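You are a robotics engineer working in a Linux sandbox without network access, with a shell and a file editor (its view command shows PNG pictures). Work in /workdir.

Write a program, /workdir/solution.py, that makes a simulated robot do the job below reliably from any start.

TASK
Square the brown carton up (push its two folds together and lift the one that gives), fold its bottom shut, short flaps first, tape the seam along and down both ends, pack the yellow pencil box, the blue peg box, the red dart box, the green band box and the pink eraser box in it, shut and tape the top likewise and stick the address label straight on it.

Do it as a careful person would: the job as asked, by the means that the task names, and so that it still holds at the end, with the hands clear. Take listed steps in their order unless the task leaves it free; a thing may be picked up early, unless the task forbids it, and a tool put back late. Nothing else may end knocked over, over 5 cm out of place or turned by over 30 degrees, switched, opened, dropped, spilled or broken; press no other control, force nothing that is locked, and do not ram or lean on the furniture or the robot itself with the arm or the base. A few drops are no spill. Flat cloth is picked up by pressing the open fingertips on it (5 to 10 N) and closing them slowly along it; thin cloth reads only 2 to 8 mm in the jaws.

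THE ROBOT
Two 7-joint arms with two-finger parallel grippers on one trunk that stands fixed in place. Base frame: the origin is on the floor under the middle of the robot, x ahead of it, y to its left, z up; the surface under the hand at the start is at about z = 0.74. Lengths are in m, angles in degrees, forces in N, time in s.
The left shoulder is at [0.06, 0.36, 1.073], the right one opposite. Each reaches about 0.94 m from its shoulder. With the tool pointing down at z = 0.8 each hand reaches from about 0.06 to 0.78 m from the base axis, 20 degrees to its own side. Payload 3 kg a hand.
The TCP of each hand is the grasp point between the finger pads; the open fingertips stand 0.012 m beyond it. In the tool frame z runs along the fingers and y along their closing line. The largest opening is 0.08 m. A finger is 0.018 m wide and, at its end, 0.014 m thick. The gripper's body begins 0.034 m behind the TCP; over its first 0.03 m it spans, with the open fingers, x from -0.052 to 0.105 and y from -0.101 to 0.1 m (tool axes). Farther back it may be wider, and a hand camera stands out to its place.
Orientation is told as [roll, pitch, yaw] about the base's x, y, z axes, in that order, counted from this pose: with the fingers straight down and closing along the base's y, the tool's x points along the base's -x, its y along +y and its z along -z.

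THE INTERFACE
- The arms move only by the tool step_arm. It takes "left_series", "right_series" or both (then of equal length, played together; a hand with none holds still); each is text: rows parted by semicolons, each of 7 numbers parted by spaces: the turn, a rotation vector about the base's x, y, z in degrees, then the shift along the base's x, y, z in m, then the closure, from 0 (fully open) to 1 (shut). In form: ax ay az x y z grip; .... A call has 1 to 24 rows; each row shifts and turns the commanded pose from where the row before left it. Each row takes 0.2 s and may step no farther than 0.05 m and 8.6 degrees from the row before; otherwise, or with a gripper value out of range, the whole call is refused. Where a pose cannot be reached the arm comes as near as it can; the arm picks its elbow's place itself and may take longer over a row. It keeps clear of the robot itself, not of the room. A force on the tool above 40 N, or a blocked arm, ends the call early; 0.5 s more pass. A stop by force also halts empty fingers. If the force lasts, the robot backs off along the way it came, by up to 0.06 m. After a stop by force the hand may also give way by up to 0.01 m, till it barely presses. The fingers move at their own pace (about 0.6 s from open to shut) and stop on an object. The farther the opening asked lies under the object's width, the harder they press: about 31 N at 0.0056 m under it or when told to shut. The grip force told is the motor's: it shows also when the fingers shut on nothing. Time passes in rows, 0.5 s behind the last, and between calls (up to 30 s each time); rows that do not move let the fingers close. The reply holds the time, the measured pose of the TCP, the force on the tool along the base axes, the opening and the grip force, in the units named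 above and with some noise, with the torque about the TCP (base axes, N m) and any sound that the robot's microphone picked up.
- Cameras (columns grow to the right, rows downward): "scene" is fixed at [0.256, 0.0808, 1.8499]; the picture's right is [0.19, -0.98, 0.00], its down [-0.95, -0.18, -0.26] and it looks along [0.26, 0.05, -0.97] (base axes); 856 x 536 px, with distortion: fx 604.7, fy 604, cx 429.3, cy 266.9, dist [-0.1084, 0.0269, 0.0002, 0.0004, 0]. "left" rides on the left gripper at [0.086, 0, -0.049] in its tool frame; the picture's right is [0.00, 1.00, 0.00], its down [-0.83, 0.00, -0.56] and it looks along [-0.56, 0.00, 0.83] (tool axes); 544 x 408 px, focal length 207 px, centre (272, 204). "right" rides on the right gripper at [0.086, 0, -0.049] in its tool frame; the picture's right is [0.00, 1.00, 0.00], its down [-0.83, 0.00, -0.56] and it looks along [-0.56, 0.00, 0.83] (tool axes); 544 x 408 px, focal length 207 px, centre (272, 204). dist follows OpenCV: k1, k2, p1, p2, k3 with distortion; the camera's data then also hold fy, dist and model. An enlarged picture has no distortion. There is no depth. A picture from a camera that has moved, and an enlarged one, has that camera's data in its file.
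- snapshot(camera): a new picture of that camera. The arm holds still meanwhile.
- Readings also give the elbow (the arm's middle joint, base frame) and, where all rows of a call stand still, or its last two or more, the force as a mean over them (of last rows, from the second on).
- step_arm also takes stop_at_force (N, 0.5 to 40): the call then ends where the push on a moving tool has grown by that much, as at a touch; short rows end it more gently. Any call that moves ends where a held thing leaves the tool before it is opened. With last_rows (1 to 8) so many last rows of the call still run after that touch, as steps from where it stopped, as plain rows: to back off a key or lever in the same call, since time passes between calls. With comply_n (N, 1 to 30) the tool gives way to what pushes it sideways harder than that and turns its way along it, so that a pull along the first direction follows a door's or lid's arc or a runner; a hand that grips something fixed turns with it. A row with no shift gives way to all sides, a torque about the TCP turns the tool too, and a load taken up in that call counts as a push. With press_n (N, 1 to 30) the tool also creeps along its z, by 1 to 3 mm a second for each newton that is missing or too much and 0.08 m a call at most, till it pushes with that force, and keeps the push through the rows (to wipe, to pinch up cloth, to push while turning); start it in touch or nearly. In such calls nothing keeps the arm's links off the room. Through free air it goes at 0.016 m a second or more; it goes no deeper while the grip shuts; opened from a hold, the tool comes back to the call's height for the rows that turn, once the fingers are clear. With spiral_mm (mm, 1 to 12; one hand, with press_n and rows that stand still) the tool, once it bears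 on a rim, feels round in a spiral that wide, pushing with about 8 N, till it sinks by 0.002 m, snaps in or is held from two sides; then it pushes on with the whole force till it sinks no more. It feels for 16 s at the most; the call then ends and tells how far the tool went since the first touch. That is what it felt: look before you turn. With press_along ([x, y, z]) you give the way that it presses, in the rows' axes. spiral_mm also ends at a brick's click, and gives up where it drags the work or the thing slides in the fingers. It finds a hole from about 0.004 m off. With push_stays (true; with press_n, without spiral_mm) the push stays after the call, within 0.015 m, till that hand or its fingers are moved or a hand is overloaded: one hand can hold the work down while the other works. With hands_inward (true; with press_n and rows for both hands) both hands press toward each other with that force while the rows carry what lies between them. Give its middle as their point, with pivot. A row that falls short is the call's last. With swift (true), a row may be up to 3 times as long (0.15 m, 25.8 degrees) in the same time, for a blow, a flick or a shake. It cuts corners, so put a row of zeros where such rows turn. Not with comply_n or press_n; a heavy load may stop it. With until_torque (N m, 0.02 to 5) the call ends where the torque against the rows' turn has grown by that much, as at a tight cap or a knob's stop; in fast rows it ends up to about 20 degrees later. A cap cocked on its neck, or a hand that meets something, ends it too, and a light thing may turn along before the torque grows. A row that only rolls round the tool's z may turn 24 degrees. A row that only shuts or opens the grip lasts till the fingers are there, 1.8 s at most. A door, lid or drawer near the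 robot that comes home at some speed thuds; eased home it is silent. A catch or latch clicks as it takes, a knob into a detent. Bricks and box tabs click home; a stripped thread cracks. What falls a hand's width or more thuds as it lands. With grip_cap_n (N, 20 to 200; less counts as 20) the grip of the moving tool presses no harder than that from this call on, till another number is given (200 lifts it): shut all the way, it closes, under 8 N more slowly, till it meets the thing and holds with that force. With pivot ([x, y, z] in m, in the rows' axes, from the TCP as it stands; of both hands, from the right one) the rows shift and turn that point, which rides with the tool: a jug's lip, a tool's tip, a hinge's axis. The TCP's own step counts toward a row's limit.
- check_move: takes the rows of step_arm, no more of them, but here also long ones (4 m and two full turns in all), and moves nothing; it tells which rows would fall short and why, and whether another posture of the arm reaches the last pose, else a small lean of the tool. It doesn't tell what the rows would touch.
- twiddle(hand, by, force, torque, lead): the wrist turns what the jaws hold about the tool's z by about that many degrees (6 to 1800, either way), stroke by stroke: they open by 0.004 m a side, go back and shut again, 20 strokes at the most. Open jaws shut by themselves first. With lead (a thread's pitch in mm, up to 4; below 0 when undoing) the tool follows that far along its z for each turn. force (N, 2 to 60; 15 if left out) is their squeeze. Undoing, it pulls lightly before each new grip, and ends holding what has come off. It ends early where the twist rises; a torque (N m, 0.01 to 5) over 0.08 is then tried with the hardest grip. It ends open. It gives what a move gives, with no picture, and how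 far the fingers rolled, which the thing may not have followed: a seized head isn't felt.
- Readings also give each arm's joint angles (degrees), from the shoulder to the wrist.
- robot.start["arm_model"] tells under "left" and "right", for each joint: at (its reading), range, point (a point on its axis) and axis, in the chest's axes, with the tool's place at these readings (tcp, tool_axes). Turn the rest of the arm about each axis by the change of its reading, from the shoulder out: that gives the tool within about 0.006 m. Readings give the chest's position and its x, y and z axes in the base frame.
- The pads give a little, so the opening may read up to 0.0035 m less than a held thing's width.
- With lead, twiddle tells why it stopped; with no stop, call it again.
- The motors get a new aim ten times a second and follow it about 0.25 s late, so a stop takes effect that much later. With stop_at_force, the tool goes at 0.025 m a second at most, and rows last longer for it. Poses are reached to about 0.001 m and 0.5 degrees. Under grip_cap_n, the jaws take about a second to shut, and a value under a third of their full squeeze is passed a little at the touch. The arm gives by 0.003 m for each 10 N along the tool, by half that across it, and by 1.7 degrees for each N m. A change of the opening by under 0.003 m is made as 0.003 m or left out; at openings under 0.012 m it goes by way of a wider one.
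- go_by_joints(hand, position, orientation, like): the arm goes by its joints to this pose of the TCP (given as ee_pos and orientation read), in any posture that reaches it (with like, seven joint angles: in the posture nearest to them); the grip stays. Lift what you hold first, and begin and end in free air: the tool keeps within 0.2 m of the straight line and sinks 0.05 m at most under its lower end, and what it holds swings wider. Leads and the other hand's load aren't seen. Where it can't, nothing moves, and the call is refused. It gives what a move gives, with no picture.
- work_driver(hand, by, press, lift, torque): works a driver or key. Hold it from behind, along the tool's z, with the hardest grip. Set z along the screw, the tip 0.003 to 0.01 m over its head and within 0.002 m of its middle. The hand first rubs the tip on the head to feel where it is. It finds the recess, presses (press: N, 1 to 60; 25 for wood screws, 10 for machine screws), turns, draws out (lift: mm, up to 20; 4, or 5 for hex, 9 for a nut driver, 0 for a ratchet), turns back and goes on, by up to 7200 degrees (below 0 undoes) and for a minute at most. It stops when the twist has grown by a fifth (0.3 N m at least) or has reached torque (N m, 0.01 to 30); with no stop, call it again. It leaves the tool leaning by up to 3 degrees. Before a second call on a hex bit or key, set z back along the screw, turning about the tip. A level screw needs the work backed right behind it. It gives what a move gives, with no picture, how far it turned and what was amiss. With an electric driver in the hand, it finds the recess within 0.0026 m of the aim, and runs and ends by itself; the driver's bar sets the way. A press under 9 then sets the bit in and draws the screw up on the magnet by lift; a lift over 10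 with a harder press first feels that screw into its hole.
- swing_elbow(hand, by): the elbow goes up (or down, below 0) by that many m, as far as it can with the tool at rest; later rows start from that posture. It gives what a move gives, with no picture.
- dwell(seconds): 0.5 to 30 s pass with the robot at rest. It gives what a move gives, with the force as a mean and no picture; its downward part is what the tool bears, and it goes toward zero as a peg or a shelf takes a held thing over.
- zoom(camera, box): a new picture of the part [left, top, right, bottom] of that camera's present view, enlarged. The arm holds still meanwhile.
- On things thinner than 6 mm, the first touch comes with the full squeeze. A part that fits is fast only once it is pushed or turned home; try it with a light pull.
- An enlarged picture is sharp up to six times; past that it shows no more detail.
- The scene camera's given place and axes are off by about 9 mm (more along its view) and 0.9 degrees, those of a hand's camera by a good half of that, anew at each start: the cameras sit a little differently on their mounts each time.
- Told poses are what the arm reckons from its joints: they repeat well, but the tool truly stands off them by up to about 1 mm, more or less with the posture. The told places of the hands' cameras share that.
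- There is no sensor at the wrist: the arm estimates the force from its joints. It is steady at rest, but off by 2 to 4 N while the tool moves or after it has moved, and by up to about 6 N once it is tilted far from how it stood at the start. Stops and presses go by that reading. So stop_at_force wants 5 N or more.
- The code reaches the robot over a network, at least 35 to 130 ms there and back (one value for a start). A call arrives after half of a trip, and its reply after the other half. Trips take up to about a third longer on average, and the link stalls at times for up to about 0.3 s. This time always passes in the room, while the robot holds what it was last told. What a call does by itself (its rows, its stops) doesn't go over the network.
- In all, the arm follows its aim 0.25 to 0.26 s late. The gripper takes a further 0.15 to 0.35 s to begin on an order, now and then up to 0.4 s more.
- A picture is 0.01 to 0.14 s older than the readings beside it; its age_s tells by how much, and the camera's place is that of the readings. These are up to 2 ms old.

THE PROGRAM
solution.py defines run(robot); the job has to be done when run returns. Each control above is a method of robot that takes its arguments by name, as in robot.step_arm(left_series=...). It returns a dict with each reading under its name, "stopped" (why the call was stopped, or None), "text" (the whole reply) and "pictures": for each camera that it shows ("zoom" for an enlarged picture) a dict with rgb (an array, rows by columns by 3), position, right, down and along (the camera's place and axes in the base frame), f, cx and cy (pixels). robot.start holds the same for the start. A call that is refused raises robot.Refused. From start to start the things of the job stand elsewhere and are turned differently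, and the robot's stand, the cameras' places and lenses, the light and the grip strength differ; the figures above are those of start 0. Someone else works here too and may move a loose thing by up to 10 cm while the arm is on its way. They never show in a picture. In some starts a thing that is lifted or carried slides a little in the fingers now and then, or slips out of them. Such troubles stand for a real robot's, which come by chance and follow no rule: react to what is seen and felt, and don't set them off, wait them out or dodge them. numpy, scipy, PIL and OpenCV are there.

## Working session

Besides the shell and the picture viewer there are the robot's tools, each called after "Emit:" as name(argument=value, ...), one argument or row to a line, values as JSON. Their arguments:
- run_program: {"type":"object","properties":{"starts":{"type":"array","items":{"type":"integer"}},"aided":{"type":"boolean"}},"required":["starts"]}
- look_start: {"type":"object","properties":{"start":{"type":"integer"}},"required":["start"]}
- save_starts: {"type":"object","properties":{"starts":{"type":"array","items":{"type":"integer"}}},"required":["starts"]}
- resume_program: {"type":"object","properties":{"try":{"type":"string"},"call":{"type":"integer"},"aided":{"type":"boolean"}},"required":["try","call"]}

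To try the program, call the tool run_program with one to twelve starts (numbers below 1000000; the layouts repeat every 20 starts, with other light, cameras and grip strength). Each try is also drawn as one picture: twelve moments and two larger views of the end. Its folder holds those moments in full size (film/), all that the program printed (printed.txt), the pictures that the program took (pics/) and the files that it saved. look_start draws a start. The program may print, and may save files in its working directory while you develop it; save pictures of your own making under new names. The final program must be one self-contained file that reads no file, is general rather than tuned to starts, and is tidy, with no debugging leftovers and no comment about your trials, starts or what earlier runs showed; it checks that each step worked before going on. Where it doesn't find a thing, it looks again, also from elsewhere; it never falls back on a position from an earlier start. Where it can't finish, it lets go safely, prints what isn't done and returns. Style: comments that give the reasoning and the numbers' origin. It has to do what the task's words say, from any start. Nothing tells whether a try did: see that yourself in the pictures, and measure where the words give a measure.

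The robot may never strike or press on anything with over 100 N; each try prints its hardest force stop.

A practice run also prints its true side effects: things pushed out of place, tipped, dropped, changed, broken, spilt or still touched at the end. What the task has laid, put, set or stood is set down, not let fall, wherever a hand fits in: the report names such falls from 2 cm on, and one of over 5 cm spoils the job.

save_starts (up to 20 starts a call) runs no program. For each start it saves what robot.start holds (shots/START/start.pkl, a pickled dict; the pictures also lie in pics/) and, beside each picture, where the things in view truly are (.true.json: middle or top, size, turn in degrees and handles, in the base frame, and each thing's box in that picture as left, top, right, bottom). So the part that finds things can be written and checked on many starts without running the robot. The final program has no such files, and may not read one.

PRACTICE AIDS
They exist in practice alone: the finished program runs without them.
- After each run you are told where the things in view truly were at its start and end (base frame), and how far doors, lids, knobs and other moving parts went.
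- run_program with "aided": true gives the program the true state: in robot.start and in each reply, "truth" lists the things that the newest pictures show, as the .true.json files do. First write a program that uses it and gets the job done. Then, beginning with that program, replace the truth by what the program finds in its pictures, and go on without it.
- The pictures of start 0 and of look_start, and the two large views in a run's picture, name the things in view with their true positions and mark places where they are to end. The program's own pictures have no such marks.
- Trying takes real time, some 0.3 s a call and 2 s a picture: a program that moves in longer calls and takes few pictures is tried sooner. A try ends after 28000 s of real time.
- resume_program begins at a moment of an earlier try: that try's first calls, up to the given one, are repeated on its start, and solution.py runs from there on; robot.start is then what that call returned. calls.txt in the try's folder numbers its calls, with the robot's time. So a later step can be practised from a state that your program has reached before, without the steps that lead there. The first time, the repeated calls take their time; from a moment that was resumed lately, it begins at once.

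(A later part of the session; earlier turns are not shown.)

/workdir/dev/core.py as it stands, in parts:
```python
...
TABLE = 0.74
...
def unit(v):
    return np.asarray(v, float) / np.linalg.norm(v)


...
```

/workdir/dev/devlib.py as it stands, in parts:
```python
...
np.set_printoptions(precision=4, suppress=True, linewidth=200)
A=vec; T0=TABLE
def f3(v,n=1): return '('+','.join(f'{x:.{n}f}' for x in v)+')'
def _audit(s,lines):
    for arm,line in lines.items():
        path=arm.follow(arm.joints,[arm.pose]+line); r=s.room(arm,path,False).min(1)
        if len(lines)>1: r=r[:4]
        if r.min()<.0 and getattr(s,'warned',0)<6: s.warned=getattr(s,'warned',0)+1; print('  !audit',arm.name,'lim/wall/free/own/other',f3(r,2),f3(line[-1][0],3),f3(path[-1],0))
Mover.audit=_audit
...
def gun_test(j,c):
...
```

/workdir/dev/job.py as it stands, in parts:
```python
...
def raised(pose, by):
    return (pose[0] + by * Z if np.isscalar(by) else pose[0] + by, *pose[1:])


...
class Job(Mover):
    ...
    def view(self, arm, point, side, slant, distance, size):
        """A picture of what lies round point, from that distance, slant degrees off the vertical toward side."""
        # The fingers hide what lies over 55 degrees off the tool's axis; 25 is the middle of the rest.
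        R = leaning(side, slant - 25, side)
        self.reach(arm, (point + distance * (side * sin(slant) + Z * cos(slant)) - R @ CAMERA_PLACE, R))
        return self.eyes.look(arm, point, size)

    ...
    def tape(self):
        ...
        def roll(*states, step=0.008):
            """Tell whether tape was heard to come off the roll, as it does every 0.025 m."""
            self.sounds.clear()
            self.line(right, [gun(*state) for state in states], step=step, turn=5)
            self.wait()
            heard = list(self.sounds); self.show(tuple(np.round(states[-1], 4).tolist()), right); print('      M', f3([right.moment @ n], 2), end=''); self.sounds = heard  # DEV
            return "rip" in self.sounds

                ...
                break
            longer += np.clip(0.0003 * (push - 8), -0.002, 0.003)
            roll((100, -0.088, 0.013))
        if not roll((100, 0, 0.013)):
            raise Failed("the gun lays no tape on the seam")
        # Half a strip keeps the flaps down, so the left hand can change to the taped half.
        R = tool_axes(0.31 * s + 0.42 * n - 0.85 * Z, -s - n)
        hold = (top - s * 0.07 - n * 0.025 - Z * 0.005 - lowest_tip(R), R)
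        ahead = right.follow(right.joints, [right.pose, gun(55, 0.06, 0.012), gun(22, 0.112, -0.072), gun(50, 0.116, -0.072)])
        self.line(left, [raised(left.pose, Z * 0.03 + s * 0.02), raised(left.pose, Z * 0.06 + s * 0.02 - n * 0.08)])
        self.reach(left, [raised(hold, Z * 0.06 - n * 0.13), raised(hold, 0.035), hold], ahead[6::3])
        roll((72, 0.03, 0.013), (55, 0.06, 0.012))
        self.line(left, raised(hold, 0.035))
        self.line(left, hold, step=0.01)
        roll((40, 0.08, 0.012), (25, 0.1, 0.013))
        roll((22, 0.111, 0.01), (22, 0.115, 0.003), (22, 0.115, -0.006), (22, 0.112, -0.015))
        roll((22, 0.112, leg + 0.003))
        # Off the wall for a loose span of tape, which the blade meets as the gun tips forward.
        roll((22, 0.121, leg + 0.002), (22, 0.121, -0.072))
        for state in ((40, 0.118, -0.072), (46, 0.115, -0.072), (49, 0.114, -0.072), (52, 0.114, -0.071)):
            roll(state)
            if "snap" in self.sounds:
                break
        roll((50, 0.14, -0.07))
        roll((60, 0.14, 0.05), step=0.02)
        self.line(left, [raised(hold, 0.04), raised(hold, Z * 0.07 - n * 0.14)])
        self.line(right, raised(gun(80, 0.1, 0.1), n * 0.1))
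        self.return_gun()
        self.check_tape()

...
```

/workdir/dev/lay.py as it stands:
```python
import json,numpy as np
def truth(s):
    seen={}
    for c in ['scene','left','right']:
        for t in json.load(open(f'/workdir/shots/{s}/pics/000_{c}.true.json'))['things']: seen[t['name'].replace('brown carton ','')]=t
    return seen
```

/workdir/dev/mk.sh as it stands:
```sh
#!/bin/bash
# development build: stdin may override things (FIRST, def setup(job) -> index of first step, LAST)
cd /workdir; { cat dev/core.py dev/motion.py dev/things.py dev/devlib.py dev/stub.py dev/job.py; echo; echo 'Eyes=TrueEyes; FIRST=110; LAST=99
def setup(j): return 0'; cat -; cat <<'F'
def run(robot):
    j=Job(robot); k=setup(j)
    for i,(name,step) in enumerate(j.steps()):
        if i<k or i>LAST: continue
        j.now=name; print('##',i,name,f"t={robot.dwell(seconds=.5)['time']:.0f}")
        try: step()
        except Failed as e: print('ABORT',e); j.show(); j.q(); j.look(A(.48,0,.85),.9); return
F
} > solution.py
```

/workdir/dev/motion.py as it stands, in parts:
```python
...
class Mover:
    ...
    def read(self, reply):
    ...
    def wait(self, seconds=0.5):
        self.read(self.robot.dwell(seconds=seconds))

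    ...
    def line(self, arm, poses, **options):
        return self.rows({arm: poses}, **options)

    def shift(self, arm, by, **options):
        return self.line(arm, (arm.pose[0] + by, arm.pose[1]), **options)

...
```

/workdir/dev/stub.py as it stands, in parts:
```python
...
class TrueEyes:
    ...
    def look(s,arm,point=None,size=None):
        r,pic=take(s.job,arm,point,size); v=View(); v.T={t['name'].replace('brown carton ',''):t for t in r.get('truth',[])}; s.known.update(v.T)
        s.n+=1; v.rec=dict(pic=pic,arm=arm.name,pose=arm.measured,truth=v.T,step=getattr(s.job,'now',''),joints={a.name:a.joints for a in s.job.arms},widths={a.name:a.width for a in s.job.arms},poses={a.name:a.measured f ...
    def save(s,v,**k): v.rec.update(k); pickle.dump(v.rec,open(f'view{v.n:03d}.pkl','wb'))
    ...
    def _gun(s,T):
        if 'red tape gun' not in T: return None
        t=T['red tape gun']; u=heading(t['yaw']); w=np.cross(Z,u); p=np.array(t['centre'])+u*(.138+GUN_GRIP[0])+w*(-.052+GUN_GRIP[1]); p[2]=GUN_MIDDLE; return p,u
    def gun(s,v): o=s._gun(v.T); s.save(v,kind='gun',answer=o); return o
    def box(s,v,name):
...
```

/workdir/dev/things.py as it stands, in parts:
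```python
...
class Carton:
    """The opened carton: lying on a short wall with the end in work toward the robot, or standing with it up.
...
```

View /workdir/pics/m.png

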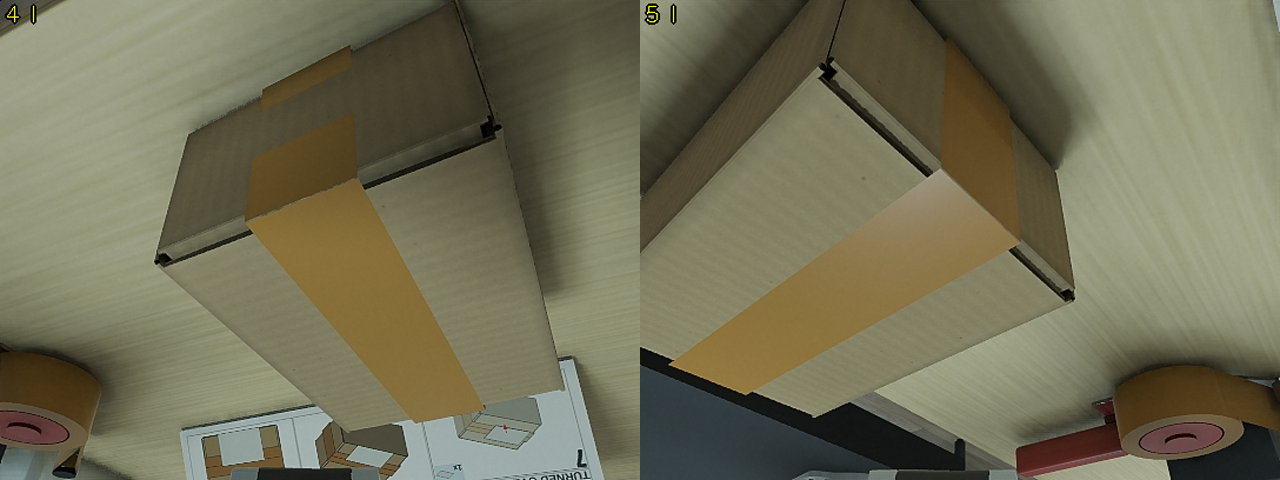

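```bash
cd /workdir; sed -n 344,358p runs/069_start8/calls.txt | tr '\n' ';'; dev/mk.sh <<'E'
def setup(j):
    gun,go0=gun_test(j,Carton(.466,.05,3.4,0,False,np.full((2,4),90)))
    go0(22,.121,-.038); go0(22,.121,-.068); go0(40,.119,-.068); go0(49,.118,-.068)
    for a in (.116,.114,.113,.112,.111,.110,.109): go0(49,a,-.068)
    go0(49,.14,-.068); go0(60,.14,.03,step=.02); go0(60,.14,.05); go0(60,.14,.07); go0(60,.14,.09)
    return 99
E
```

```text
344 550.4 s step_arm;345 551.5 s dwell;346 553.4 s step_arm;347 554.5 s dwell;348 556.6 s step_arm;349 557.7 s dwell;350 558.8 s step_arm;351 559.9 s dwell;352 560.9 s step_arm;353 562.0 s dwell;354 562.9 s step_arm;355 564.0 s dwell;356 565.3 s step_arm;357 566.4 s dwell;358 568.5 s step_arm;
```

Emit:
resume_program(
  try="069_start8",
  call=345,
)

```text
start 8: the program ran to its end; ended at 587 s after 33 calls; force stops 0; side effects: kit carton front top is still touched; kit gun is still touched; picture: runs/070_start8/film.png
truly, at the start (base frame, m): brown carton middle [0.478, 0.02, 0.742], turned -90.0 degrees; yellow pencil box middle [0.41, 0.441, 0.754], turned 4.0 degrees; brown carton inside top [0.438, 0.02, 0.813], turned -90.0 degrees; blue peg box middle [0.413, 0.356, 0.76], turned 4.0 degrees; red dart box middle [0.422, 0.272, 0.755], turned 4.0 degrees; green band box middle [0.521, 0.415, 0.761], turned 4.0 degrees; pink eraser box middle [0.528, 0.315, 0.757], turned 4.0 degrees; address label middle [0.522, -0.485, 0.815], turned -90.0 degrees; brown carton back top flap middle [0.559, -0.12, 0.751], turned to 0.0 degrees (shut 90.0, open 0.0); brown carton front top flap middle [0.559, 0.02, 0.742], turned to 0.0 degrees (shut 90.0, open 0.0); brown carton left top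 flap middle [0.555, 0.05, 0.748], turned to 0.0 degrees (shut 90.0, open 0.0); brown carton back wall middle [0.478, -0.12, 0.751], turned to 178.0 degrees (shut 90.0, open 0.0); brown carton left wall middle [0.478, 0.05, 0.748], turned to 2.0 degrees (shut 90.0, open 0.0); carton leaflet middle [0.788, -0.055, 0.873], turned -90.0 degrees; brown carton back bottom flap middle [0.397, -0.12, 0.751], turned to 0.0 degrees (shut 90.0, open 0.0); brown carton front bottom flap middle [0.397, 0.02, 0.742], turned to 0.0 degrees (shut 90.0, open 0.0)
truly, at the end (base frame, m): brown carton middle [0.469, 0.123, 0.787], turned 4.0 degrees; address label middle [0.522, -0.485, 0.815], turned -90.0 degrees; brown carton right top flap middle [0.54, 0.055, 0.829], turned to 89.9 degrees (shut 90.0, open 0.0); red tape gun middle [0.305, 0.04, 1.071], turned 3.0 degrees; brown carton front top flap middle [0.472, 0.087, 0.833], turned to 90.3 degrees (shut 90.0, open 0.0); brown carton back top flap middle [0.477, 0.015, 0.833], turned to 89.9 degrees (shut 90.0, open 0.0); brown carton back wall middle [0.479, -0.021, 0.787], turned to 90.2 degrees (shut 90.0, open 0.0); brown carton left top flap middle [0.408, 0.047, 0.829], turned to 89.9 degrees (shut 90.0, open 0.0); brown carton left wall middle [0.373, 0.044, 0.787], turned to 89.8 degrees (shut 90.0, open 0.0); carton leaflet middle [0.788, -0.055, 0.873], turned -90.0 degrees; grey stock tray middle [0.467, 0.346, 0.746], turned 5.0 degrees
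truly, parts that move: brown carton back top flap turns from 90 (shut) to 0 (open) degrees: 0 at the start, 0 to 90.3 on the way, 89.9 at the end; brown carton front top flap turns from 90 (shut) to 0 (open) degrees: 0 at the start, 0 to 90.3 on the way, 90.3 at the end; brown carton left top flap turns from 90 (shut) to 0 (open) degrees: 0 at the start, 0 to 90 on the way, 89.9 at the end; brown carton back wall turns from 90 (shut) to 0 (open) degrees: 178 at the start, 90.1 to 178 on the way, 90.2 at the end; brown carton left wall turns from 90 (shut) to 0 (open) degrees: 2 at the start, 2 to 89.9 on the way, 89.8 at the end; brown carton back bottom flap turns from 90 (shut) to 0 (open) degrees: 0 at the start, 0 to 90 on the way, 90 at the end; brown carton front bottom flap turns from 90 (shut) to 0 (open) degrees: 0 at the start, 0 to 0 on the way, 0 at the end; brown carton right top flap turns from 90 (shut) to 0 (open) degrees: 89.8 at the start, 89.8 to 90 on the way, 89.9 at the end
(22, 0.121, -0.038) e (-1.9,-0.1,0.7) rot (0.1,0.8,-0.2) F (-4,-4,-6) M (-0.75,-0.20,0.64)
  !audit right lim/wall/free/own/other (0.53,17.97,-0.45,3.13,3.29) (0.191,0.035,0.867) (40,23,6,161,125,93,-72)
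(22, 0.121, -0.068) e (-2.0,0.0,0.5) rot (0.1,1.0,-0.2) F (-1,-2,-4) M (-0.44,-0.29,0.52)
  !audit right lim/wall/free/own/other (0.67,17.90,-0.40,3.29,3.02) (0.231,0.037,0.910) (37,15,6,160,123,92,-47)
(40, 0.119, -0.068) e (-0.9,-0.1,0.5) rot (0.4,0.7,0.0) F (-0,-3,-5) M (-0.42,-0.61,0.38) snap rip
(49, 0.118, -0.068) e (0.5,-0.4,0.8) rot (0.3,0.6,0.2) F (3,-2,-3) M (-0.53,-0.41,0.53)
(49, 0.116, -0.068) e (1.1,-0.7,1.1) rot (0.3,0.4,0.3) F (5,-3,-2) M (-0.53,-0.53,0.54)
(49, 0.114, -0.068) e (1.6,-1.0,0.9) rot (0.3,0.4,0.3) F (8,-3,-1) M (-0.54,-0.54,0.52)
(49, 0.113, -0.068) e (1.8,-1.1,0.6) rot (0.2,0.4,0.3) F (8,-2,-2) M (-0.62,-0.58,0.47)
(49, 0.112, -0.068) e (1.8,-1.1,0.9) rot (0.1,0.3,0.2) F (8,-2,-2) M (-0.64,-0.68,0.45)
(49, 0.111, -0.068) e (1.4,-1.2,0.7) rot (0.1,0.5,0.2) F (9,-3,-1) M (-0.63,-0.59,0.46)
(49, 0.11, -0.068) e (2.1,-1.2,1.0) rot (0.1,0.4,0.2) F (8,-3,-2) M (-0.62,-0.63,0.50)
(49, 0.109, -0.068) e (2.1,-1.4,0.6) rot (0.1,0.5,0.2) F (9,-4,-0) M (-0.57,-0.57,0.53)
(49, 0.14, -0.068) e (-2.2,-0.3,-0.3) rot (0.2,0.9,-0.1) F (-2,-2,-6) M (-0.68,-0.07,0.47)
(60, 0.14, 0.03) e (-1.7,-0.2,0.2) rot (0.1,1.1,-0.4) F (-1,-3,-4) M (-0.53,-0.14,0.29) snap
(60, 0.14, 0.05) e (-2.0,-0.5,0.1) rot (0.1,1.1,-0.4) F (-1,-3,-5) M (-0.65,-0.04,0.14)
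(60, 0.14, 0.07) e (-2.2,0.1,0.5) rot (0.1,1.1,-0.4) F (-2,-5,-4) M (-0.61,-0.05,0.23)
(60, 0.14, 0.09) e (-2.1,-0.5,-0.1) rot (0.1,1.1,-0.4) F (-3,-4,-4) M (-0.48,0.02,0.31)
```

```bash
cd /workdir; dev/mk.sh <<'E'
def setup(j):
    gun,go0=gun_test(j,Carton(.466,.05,3.4,0,False,np.full((2,4),90)))
    j.right.pose=gun(22,.112,-.036)
    go0(22,.118,-.036); go0(36,.117,-.036); go0(48,.117,-.036); go0(48,.115,-.036); go0(48,.113,-.036); go0(48,.115,-.036)
    for z in (-.05,-.058,-.062,-.066): go0(48,.115,z)
    go0(51,.115,-.065); go0(54,.116,-.063);
    go0(49,.14,-.068); go0(60,.14,.03,step=.02); go0(60,.14,.07)
    return 99
E
```

```text
(no output)
```

Emit:
resume_program(
  try="069_start8",
  call=345,
)

```text
start 8: the program ran to its end; ended at 585 s after 31 calls; force stops 0; side effects: kit carton front top is still touched; kit gun is still touched; picture: runs/071_start8/film.png
truly, at the start (base frame, m): brown carton middle [0.478, 0.02, 0.742], turned -90.0 degrees; yellow pencil box middle [0.41, 0.441, 0.754], turned 4.0 degrees; brown carton inside top [0.438, 0.02, 0.813], turned -90.0 degrees; blue peg box middle [0.413, 0.356, 0.76], turned 4.0 degrees; red dart box middle [0.422, 0.272, 0.755], turned 4.0 degrees; green band box middle [0.521, 0.415, 0.761], turned 4.0 degrees; pink eraser box middle [0.528, 0.315, 0.757], turned 4.0 degrees; address label middle [0.522, -0.485, 0.815], turned -90.0 degrees; brown carton back top flap middle [0.559, -0.12, 0.751], turned to 0.0 degrees (shut 90.0, open 0.0); brown carton front top flap middle [0.559, 0.02, 0.742], turned to 0.0 degrees (shut 90.0, open 0.0); brown carton left top flap middle [0.555, 0.05, 0.748], turned to 0.0 degrees (shut 90.0, open 0.0); brown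 carton back wall middle [0.478, -0.12, 0.751], turned to 178.0 degrees (shut 90.0, open 0.0); brown carton left wall middle [0.478, 0.05, 0.748], turned to 2.0 degrees (shut 90.0, open 0.0); carton leaflet middle [0.788, -0.055, 0.873], turned -90.0 degrees; brown carton back bottom flap middle [0.397, -0.12, 0.751], turned to 0.0 degrees (shut 90.0, open 0.0); brown carton front bottom flap middle [0.397, 0.02, 0.742], turned to 0.0 degrees (shut 90.0, open 0.0)
truly, at the end (base frame, m): brown carton middle [0.464, 0.122, 0.787], turned 4.0 degrees; red dart box middle [0.42, 0.048, 0.758], turned -86.0 degrees; address label middle [0.522, -0.485, 0.815], turned -90.0 degrees; brown carton right top flap middle [0.534, 0.054, 0.829], turned to 89.9 degrees (shut 90.0, open 0.0); brown carton right wall middle [0.57, 0.057, 0.787], turned to 89.8 degrees (shut 90.0, open 0.0); red tape gun middle [0.301, 0.039, 1.051], turned 4.0 degrees; brown carton front top flap middle [0.466, 0.086, 0.833], turned to 90.3 degrees (shut 90.0, open 0.0); brown carton back top flap middle [0.471, 0.014, 0.833], turned to 90.0 degrees (shut 90.0, open 0.0); brown carton back wall middle [0.473, -0.021, 0.787], turned to 90.2 degrees (shut 90.0, open 0.0); brown carton left wall middle [0.367, 0.044, 0.787], turned to 89.8 degrees (shut 90.0, open 0.0); carton leaflet middle [0.788, -0.055, 0.873], turned -90.0 degrees; grey stock tray middle [0.467, 0.346, 0.746], turned 5.0 degrees
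truly, parts that move: brown carton back top flap turns from 90 (shut) to 0 (open) degrees: 0 at the start, 0 to 90.2 on the way, 90 at the end; brown carton front top flap turns from 90 (shut) to 0 (open) degrees: 0 at the start, 0 to 90.3 on the way, 90.3 at the end; brown carton left top flap turns from 90 (shut) to 0 (open) degrees: 0 at the start, 0 to 90 on the way, 89.9 at the end; brown carton back wall turns from 90 (shut) to 0 (open) degrees: 178 at the start, 90.2 to 178 on the way, 90.2 at the end; brown carton left wall turns from 90 (shut) to 0 (open) degrees: 2 at the start, 2 to 89.8 on the way, 89.8 at the end; brown carton back bottom flap turns from 90 (shut) to 0 (open) degrees: 0 at the start, 0 to 0 on the way, 0 at the end; brown carton front bottom flap turns from 90 (shut) to 0 (open) degrees: 0 at the start, 0 to 0 on the way, 0 at the end; brown carton right top flap turns from 90 (shut) to 0 (open) degrees: 90 at the start, 89.9 to 90 on the way, 89.9 at the end
(22, 0.118, -0.036) e (0.7,0.6,1.6) rot (-0.1,-0.3,0.1) F (-3,-4,-6) M (-0.82,-0.22,0.55)
(36, 0.117, -0.036) e (0.8,0.2,1.2) rot (0.0,0.2,-0.1) F (-3,-5,-5) M (-0.51,-0.18,0.41)
(48, 0.117, -0.036) e (0.9,-0.0,1.0) rot (-0.0,-0.2,0.2) F (-3,-3,-6) M (-0.51,-0.12,0.41)
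(48, 0.115, -0.036) e (1.2,-0.4,1.2) rot (-0.0,-0.2,0.2) F (-1,-3,-6) M (-0.53,-0.14,0.27) snap
(48, 0.113, -0.036) e (1.6,-0.3,0.5) rot (-0.1,-0.6,0.3) F (1,-3,-5) M (-0.46,-0.39,0.37)
(48, 0.115, -0.036) e (0.7,-0.1,1.0) rot (-0.0,-0.2,0.2) F (-1,-4,-5) M (-0.48,-0.15,0.29)
(48, 0.115, -0.05) e (0.8,-0.0,1.1) rot (-0.0,-0.2,0.2) F (-1,-3,-4) M (-0.55,-0.07,0.49)
(48, 0.115, -0.058) e (1.2,0.1,1.1) rot (-0.0,-0.2,0.2) F (-2,-3,-5) M (-0.56,-0.10,0.52)
(48, 0.115, -0.062) e (1.5,-0.1,1.2) rot (-0.0,-0.2,0.2) F (-3,-2,-5) M (-0.64,-0.09,0.58)
(48, 0.115, -0.066) e (1.0,0.2,1.0) rot (-0.0,-0.2,0.2) F (-4,-4,-4) M (-0.54,-0.08,0.70)
(51, 0.115, -0.065) e (3.0,-0.7,1.6) rot (0.1,-0.7,0.1) F (2,-4,-3) M (-0.50,-0.34,0.46)
(54, 0.116, -0.063) e (3.5,-0.3,1.7) rot (-0.0,-0.8,0.3) F (4,-5,-1) M (-0.47,-0.40,0.34)
(49, 0.14, -0.068) e (0.4,0.8,1.2) rot (0.0,-0.2,-0.2) F (-3,-4,-7) M (-0.86,-0.13,0.58)
(60, 0.14, 0.03) e (0.8,0.4,1.0) rot (-0.0,-0.1,0.1) F (-1,-3,-6) M (-0.59,-0.10,0.18)
(60, 0.14, 0.07) e (1.0,0.5,1.0) rot (-0.0,-0.1,0.1) F (-3,-4,-6) M (-0.79,-0.07,0.32)
```

```bash
cd /workdir; tail -3 runs/071_start8/calls.txt; dev/mk.sh <<'E'
def setup(j):
    c=Carton(.469,.05,3.9,0,False,np.full((2,4),90)); gun,go0=gun_test(j,c)
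    j.line(j.right,raised(gun(80,.1,.1),c.n*.15)); j.look(c.top+c.s*.1-Z*.03,.2)
    j.shift(j.left,Z*.07-c.n*.1)
    j.view(j.left,c.top+c.s*.09,unit(c.s-.5*c.n),45,.2,.25)
    return 99
E
```

```text
374 582.2 s dwell
375 583.8 s step_arm
376 584.8 s dwell
```

Emit:
resume_program(
  try="071_start8",
  call=376,
)

```text
start 8: the program ran to its end; ended at 595 s after 8 calls; force stops 0; side effects: kit gun is still touched; picture: runs/072_start8/film.png
truly, at the start (base frame, m): brown carton middle [0.478, 0.02, 0.742], turned -90.0 degrees; yellow pencil box middle [0.41, 0.441, 0.754], turned 4.0 degrees; brown carton inside top [0.438, 0.02, 0.813], turned -90.0 degrees; blue peg box middle [0.413, 0.356, 0.76], turned 4.0 degrees; red dart box middle [0.422, 0.272, 0.755], turned 4.0 degrees; green band box middle [0.521, 0.415, 0.761], turned 4.0 degrees; pink eraser box middle [0.528, 0.315, 0.757], turned 4.0 degrees; address label middle [0.522, -0.485, 0.815], turned -90.0 degrees; brown carton back top flap middle [0.559, -0.12, 0.751], turned to 0.0 degrees (shut 90.0, open 0.0); brown carton front top flap middle [0.559, 0.02, 0.742], turned to 0.0 degrees (shut 90.0, open 0.0); brown carton left top flap middle [0.555, 0.05, 0.748], turned to 0.0 degrees (shut 90.0, open 0.0); brown carton back wall middle [0.478, -0.12, 0.751], turned to 178.0 degrees (shut 90.0, open 0.0); brown carton left wall middle [0.478, 0.05, 0.748], turned to 2.0 degrees (shut 90.0, open 0.0); carton leaflet middle [0.788, -0.055, 0.873], turned -90.0 degrees; brown carton back bottom flap middle [0.397, -0.12, 0.751], turned to 0.0 degrees (shut 90.0, open 0.0); brown carton front bottom flap middle [0.397, 0.02, 0.742], turned to 0.0 degrees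 (shut 90.0, open 0.0)
truly, at the end (base frame, m): brown carton middle [0.461, 0.124, 0.787], turned 5.0 degrees; red dart box middle [0.419, 0.049, 0.758], turned -85.0 degrees; address label middle [0.522, -0.485, 0.815], turned -90.0 degrees; red tape gun middle [0.406, -0.105, 1.08], turned 3.0 degrees; brown carton left top flap middle [0.401, 0.047, 0.829], turned to 89.9 degrees (shut 90.0, open 0.0); brown carton left wall middle [0.366, 0.044, 0.787], turned to 89.8 degrees (shut 90.0, open 0.0); brown carton front top flap middle [0.464, 0.088, 0.833], turned to 90.3 degrees (shut 90.0, open 0.0); brown carton back top flap middle [0.47, 0.016, 0.833], turned to 89.9 degrees (shut 90.0, open 0.0); brown carton back wall middle [0.473, -0.02, 0.787], turned to 90.2 degrees (shut 90.0, open 0.0); brown carton right top flap middle [0.533, 0.057, 0.829], turned to 89.9 degrees (shut 90.0, open 0.0); brown carton front bottom flap middle [0.464, 0.088, 0.742], turned to 90.0 degrees (shut 90.0, open 0.0); brown carton right wall middle [0.569, 0.06, 0.787], turned to 89.8 degrees (shut 90.0, open 0.0); grey stock tray middle [0.467, 0.346, 0.746], turned 5.0 degrees
truly, parts that move: brown carton back top flap turns from 90 (shut) to 0 (open) degrees: 0 at the start, 0 to 90.2 on the way, 89.9 at the end; brown carton front top flap turns from 90 (shut) to 0 (open) degrees: 0 at the start, 0 to 90.3 on the way, 90.3 at the end; brown carton left top flap turns from 90 (shut) to 0 (open) degrees: 0 at the start, 0 to 90 on the way, 89.9 at the end; brown carton back wall turns from 90 (shut) to 0 (open) degrees: 178 at the start, 90.2 to 178 on the way, 90.2 at the end; brown carton left wall turns from 90 (shut) to 0 (open) degrees: 2 at the start, 2 to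 89.8 on the way, 89.8 at the end; brown carton back bottom flap turns from 90 (shut) to 0 (open) degrees: 0 at the start, 0 to 90 on the way, 90 at the end; brown carton front bottom flap turns from 90 (shut) to 0 (open) degrees: 0 at the start, 0 to 90 on the way, 90 at the end; brown carton right top flap turns from 90 (shut) to 0 (open) degrees: 90 at the start, 89.9 to 90 on the way, 89.9 at the end
    {}
```

```bash
cd /workdir; python3 dev/mont.py 072 2 640 0:3
```

```text
/workdir/runs/072_start8 3 (1280, 960)
```

View /workdir/pics/m.png

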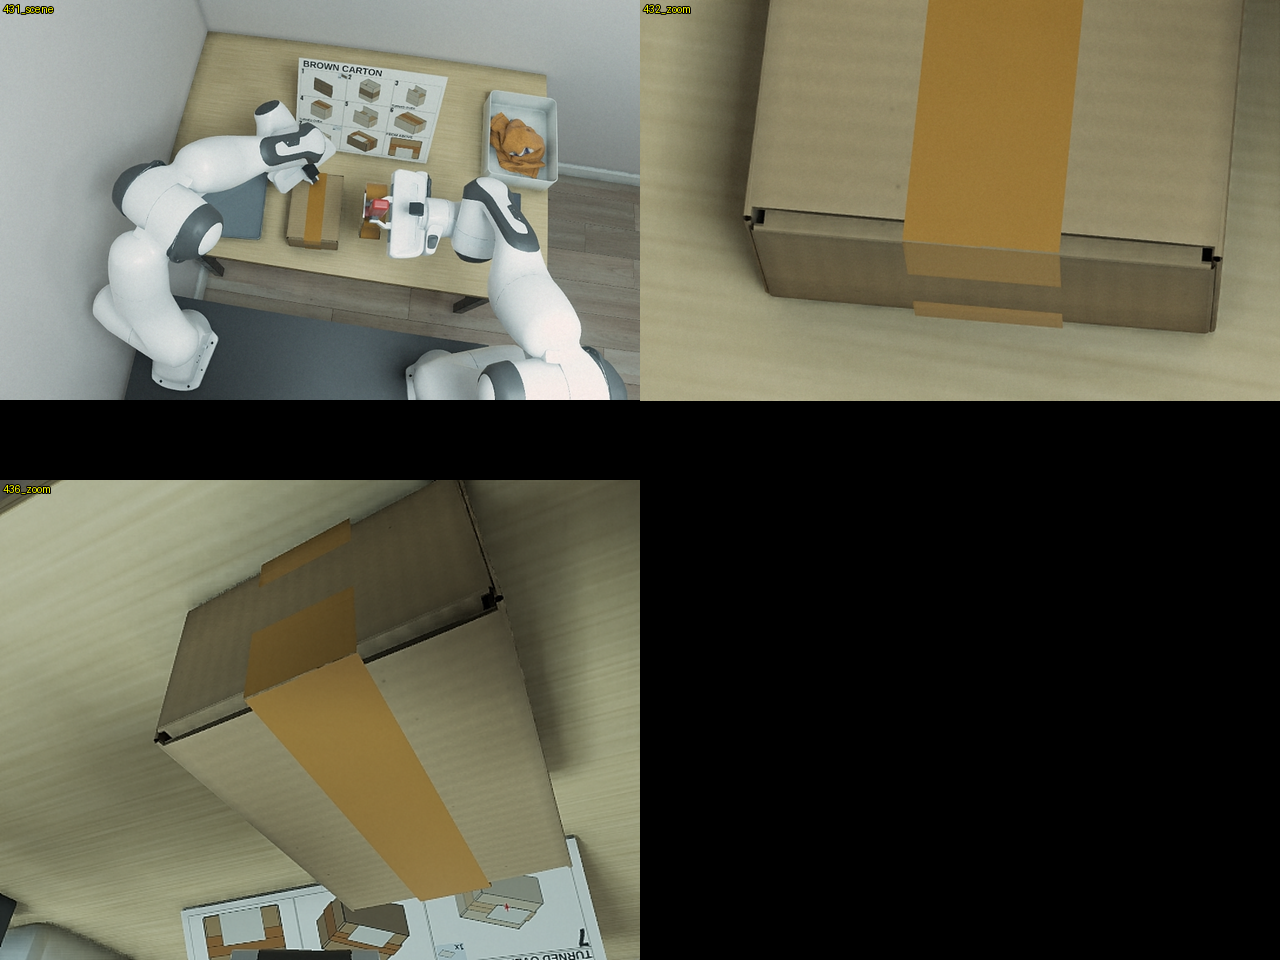

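```bash
cd /workdir
python3 - <<'E'
s=open('dev/job.py').read()
a=s.index("        # Off the wall for a loose span"); b=s.index("        self.line(left, [raised(hold, 0.04), raised(hold, Z * 0.07")
s=s[:a]+'''        # Tipped forward by 46 degrees or more, the gun meets the wall with its blade first.
        roll((22, 0.118, end), (48, 0.117, end))
        for slope, along in ((48, 0.115), (50, 0.114), (52, 0.113), (54, 0.112), (56, 0.111)):
            if "snap" in self.sounds:
                break
            roll((slope, along, end))
        roll((50, 0.14, end), (60, 0.14, 0.07), step=0.02)
'''+s[b:]
s=s.replace("roll((22, 0.112, leg + 0.003))","end = leg + 0.003  # the gun sags a little when it is held level\n        roll((22, 0.112, end))")
s=s.replace("gun(22, 0.112, -0.072), gun(50, 0.116, -0.072)])","gun(22, 0.112, leg), gun(50, 0.116, leg)])")
s=s.replace("            self.wait()\n            heard","            heard")
s=s.replace('''            self.line(right, [gun(*state) for state in states], step=step, turn=5)
            heard''','''            self.line(right, [gun(*state) for state in states], step=step, turn=5)
            self.wait()
            heard''')
open('dev/job.py','w').write(s)
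s=open('dev/stub.py').read()
s=s.replace("def gun(s,v): o=s._gun(v.T); s.save(v,kind='gun',answer=o); return o","def gun(s,v): o=s._gun(v.T); s.save(v,kind='gun',answer=o); return o or (s.job.seen['tape gun'],s._gun(s.known)[1])")
open('dev/stub.py','w').write(s)
s=open('dev/devlib.py').read()
s=s.replace("A=vec; T0=TABLE","""A=vec; T0=TABLE
import builtins
LOG=[]
def print(*a,**k):
    if not LOG: LOG.append(open('log.txt','w') if not globals().get('DRY') else None)
    if LOG[0]: builtins.print(*a,**k,file=LOG[0]); LOG[0].flush()
    if not LOG[0] or str(a[0]).startswith(('ABORT','Not done','!!')): builtins.print(*a,**k)""")
open('dev/devlib.py','w').write(s)
E
cat dev/dryjob.py | head -30; cat dev/dryall.sh
```

```text
import sys,time,pickle; sys.path.insert(0,'/workdir/dev'); import fake,numpy as np
from lay import truth
ns={}; exec(open('/workdir/solution.py').read(),ns); globals().update(ns)
Mover.look=lambda *a,**k:None; Mover.show=lambda *a:None; Mover.q=lambda *a:None
def go(i):
    T=truth(i); st=pickle.load(open(f'/workdir/shots/{i}/start.pkl','rb'))
    if 'brown carton' not in T: T['brown carton']=dict(centre=[.43,.03,.742],yaw=-90)
    lab=T['address label']['centre']; fl=T['brown carton']['centre']
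    T.setdefault('red tape gun',dict(centre=[lab[0]-.01,lab[1]+.18,.769],yaw=0))
    T.setdefault('carton leaflet',dict(centre=[fl[0]+.31,0,.87],yaw=-90))
    T.setdefault('grey stock tray',dict(centre=[.46,.36,.746],yaw=4,size=[.225,.27,.012]))
    class E(TrueEyes):
        def __init__(s,job): s.job=job; s.known=T; s.k=0
        def look(s,*a): v=View(); v.T=T; return v
        def save(s,*a,**k): pass
        def flat(s,v):
            s.k+=1
            return s._flat(T) if s.k==1 else (s.job.seen['carton'],Y)
        def carton(s,v,g): return g
        def label(s,v): t=T['address label']; return np.array(t['centre']),heading(wrap(t['yaw']+90,180))
    ns['Eyes']=E
    r=fake.make(ns,st['left_joint angles'],st['right_joint angles'],0,0)
    J=ns['Job']; oj=ns['Mover'].jaws
    def jaws(s,arm,o):
        oj(s,arm,o)
        if o==0: arm.width=.02 if 'tape' in s.now else next((b[0][1] for k,b in BOXES.items() if k in s.now),.003)
    J.jaws=jaws
    t=time.time(); ns['run'](r); print('LAYOUT',i,'cpu',round(time.time()-t),'robot',round(r.t),'calls',r.calls)
for i in sys.argv[1:]: go(int(i))
cd /workdir; (python3 dev/dryjob.py 0 1 2 3 4 5 6 7 8 9 > /tmp/a.txt 2>&1 & python3 dev/dryjob.py 10 11 12 13 14 15 16 17 18 19 > /tmp/b.txt 2>&1; wait); cat /tmp/a.txt /tmp/b.txt | awk '/^##/{s=$2} /LAYOUT/{printf "%s:%s/%s ",$2,$4,$6} /ABORT|Error/{print "\n"s": "$0} /!plan.*\(.*-[0-9]\.[0-9][0-9][,)].*->/{print "\n"s": "substr($0,1,110)} /!audit/&&s!=12{print "\n"s": "substr($0,1,120)}' | cut -c1-250
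```

```bash
cd /workdir; sed -i "s/^ns={}; exec/ns={'DRY':1}; exec/" dev/dryjob.py; dev/mk.sh </dev/null; python3 -c "import ast;ast.parse(open('solution.py').read())"
```

```text
(no output)
```

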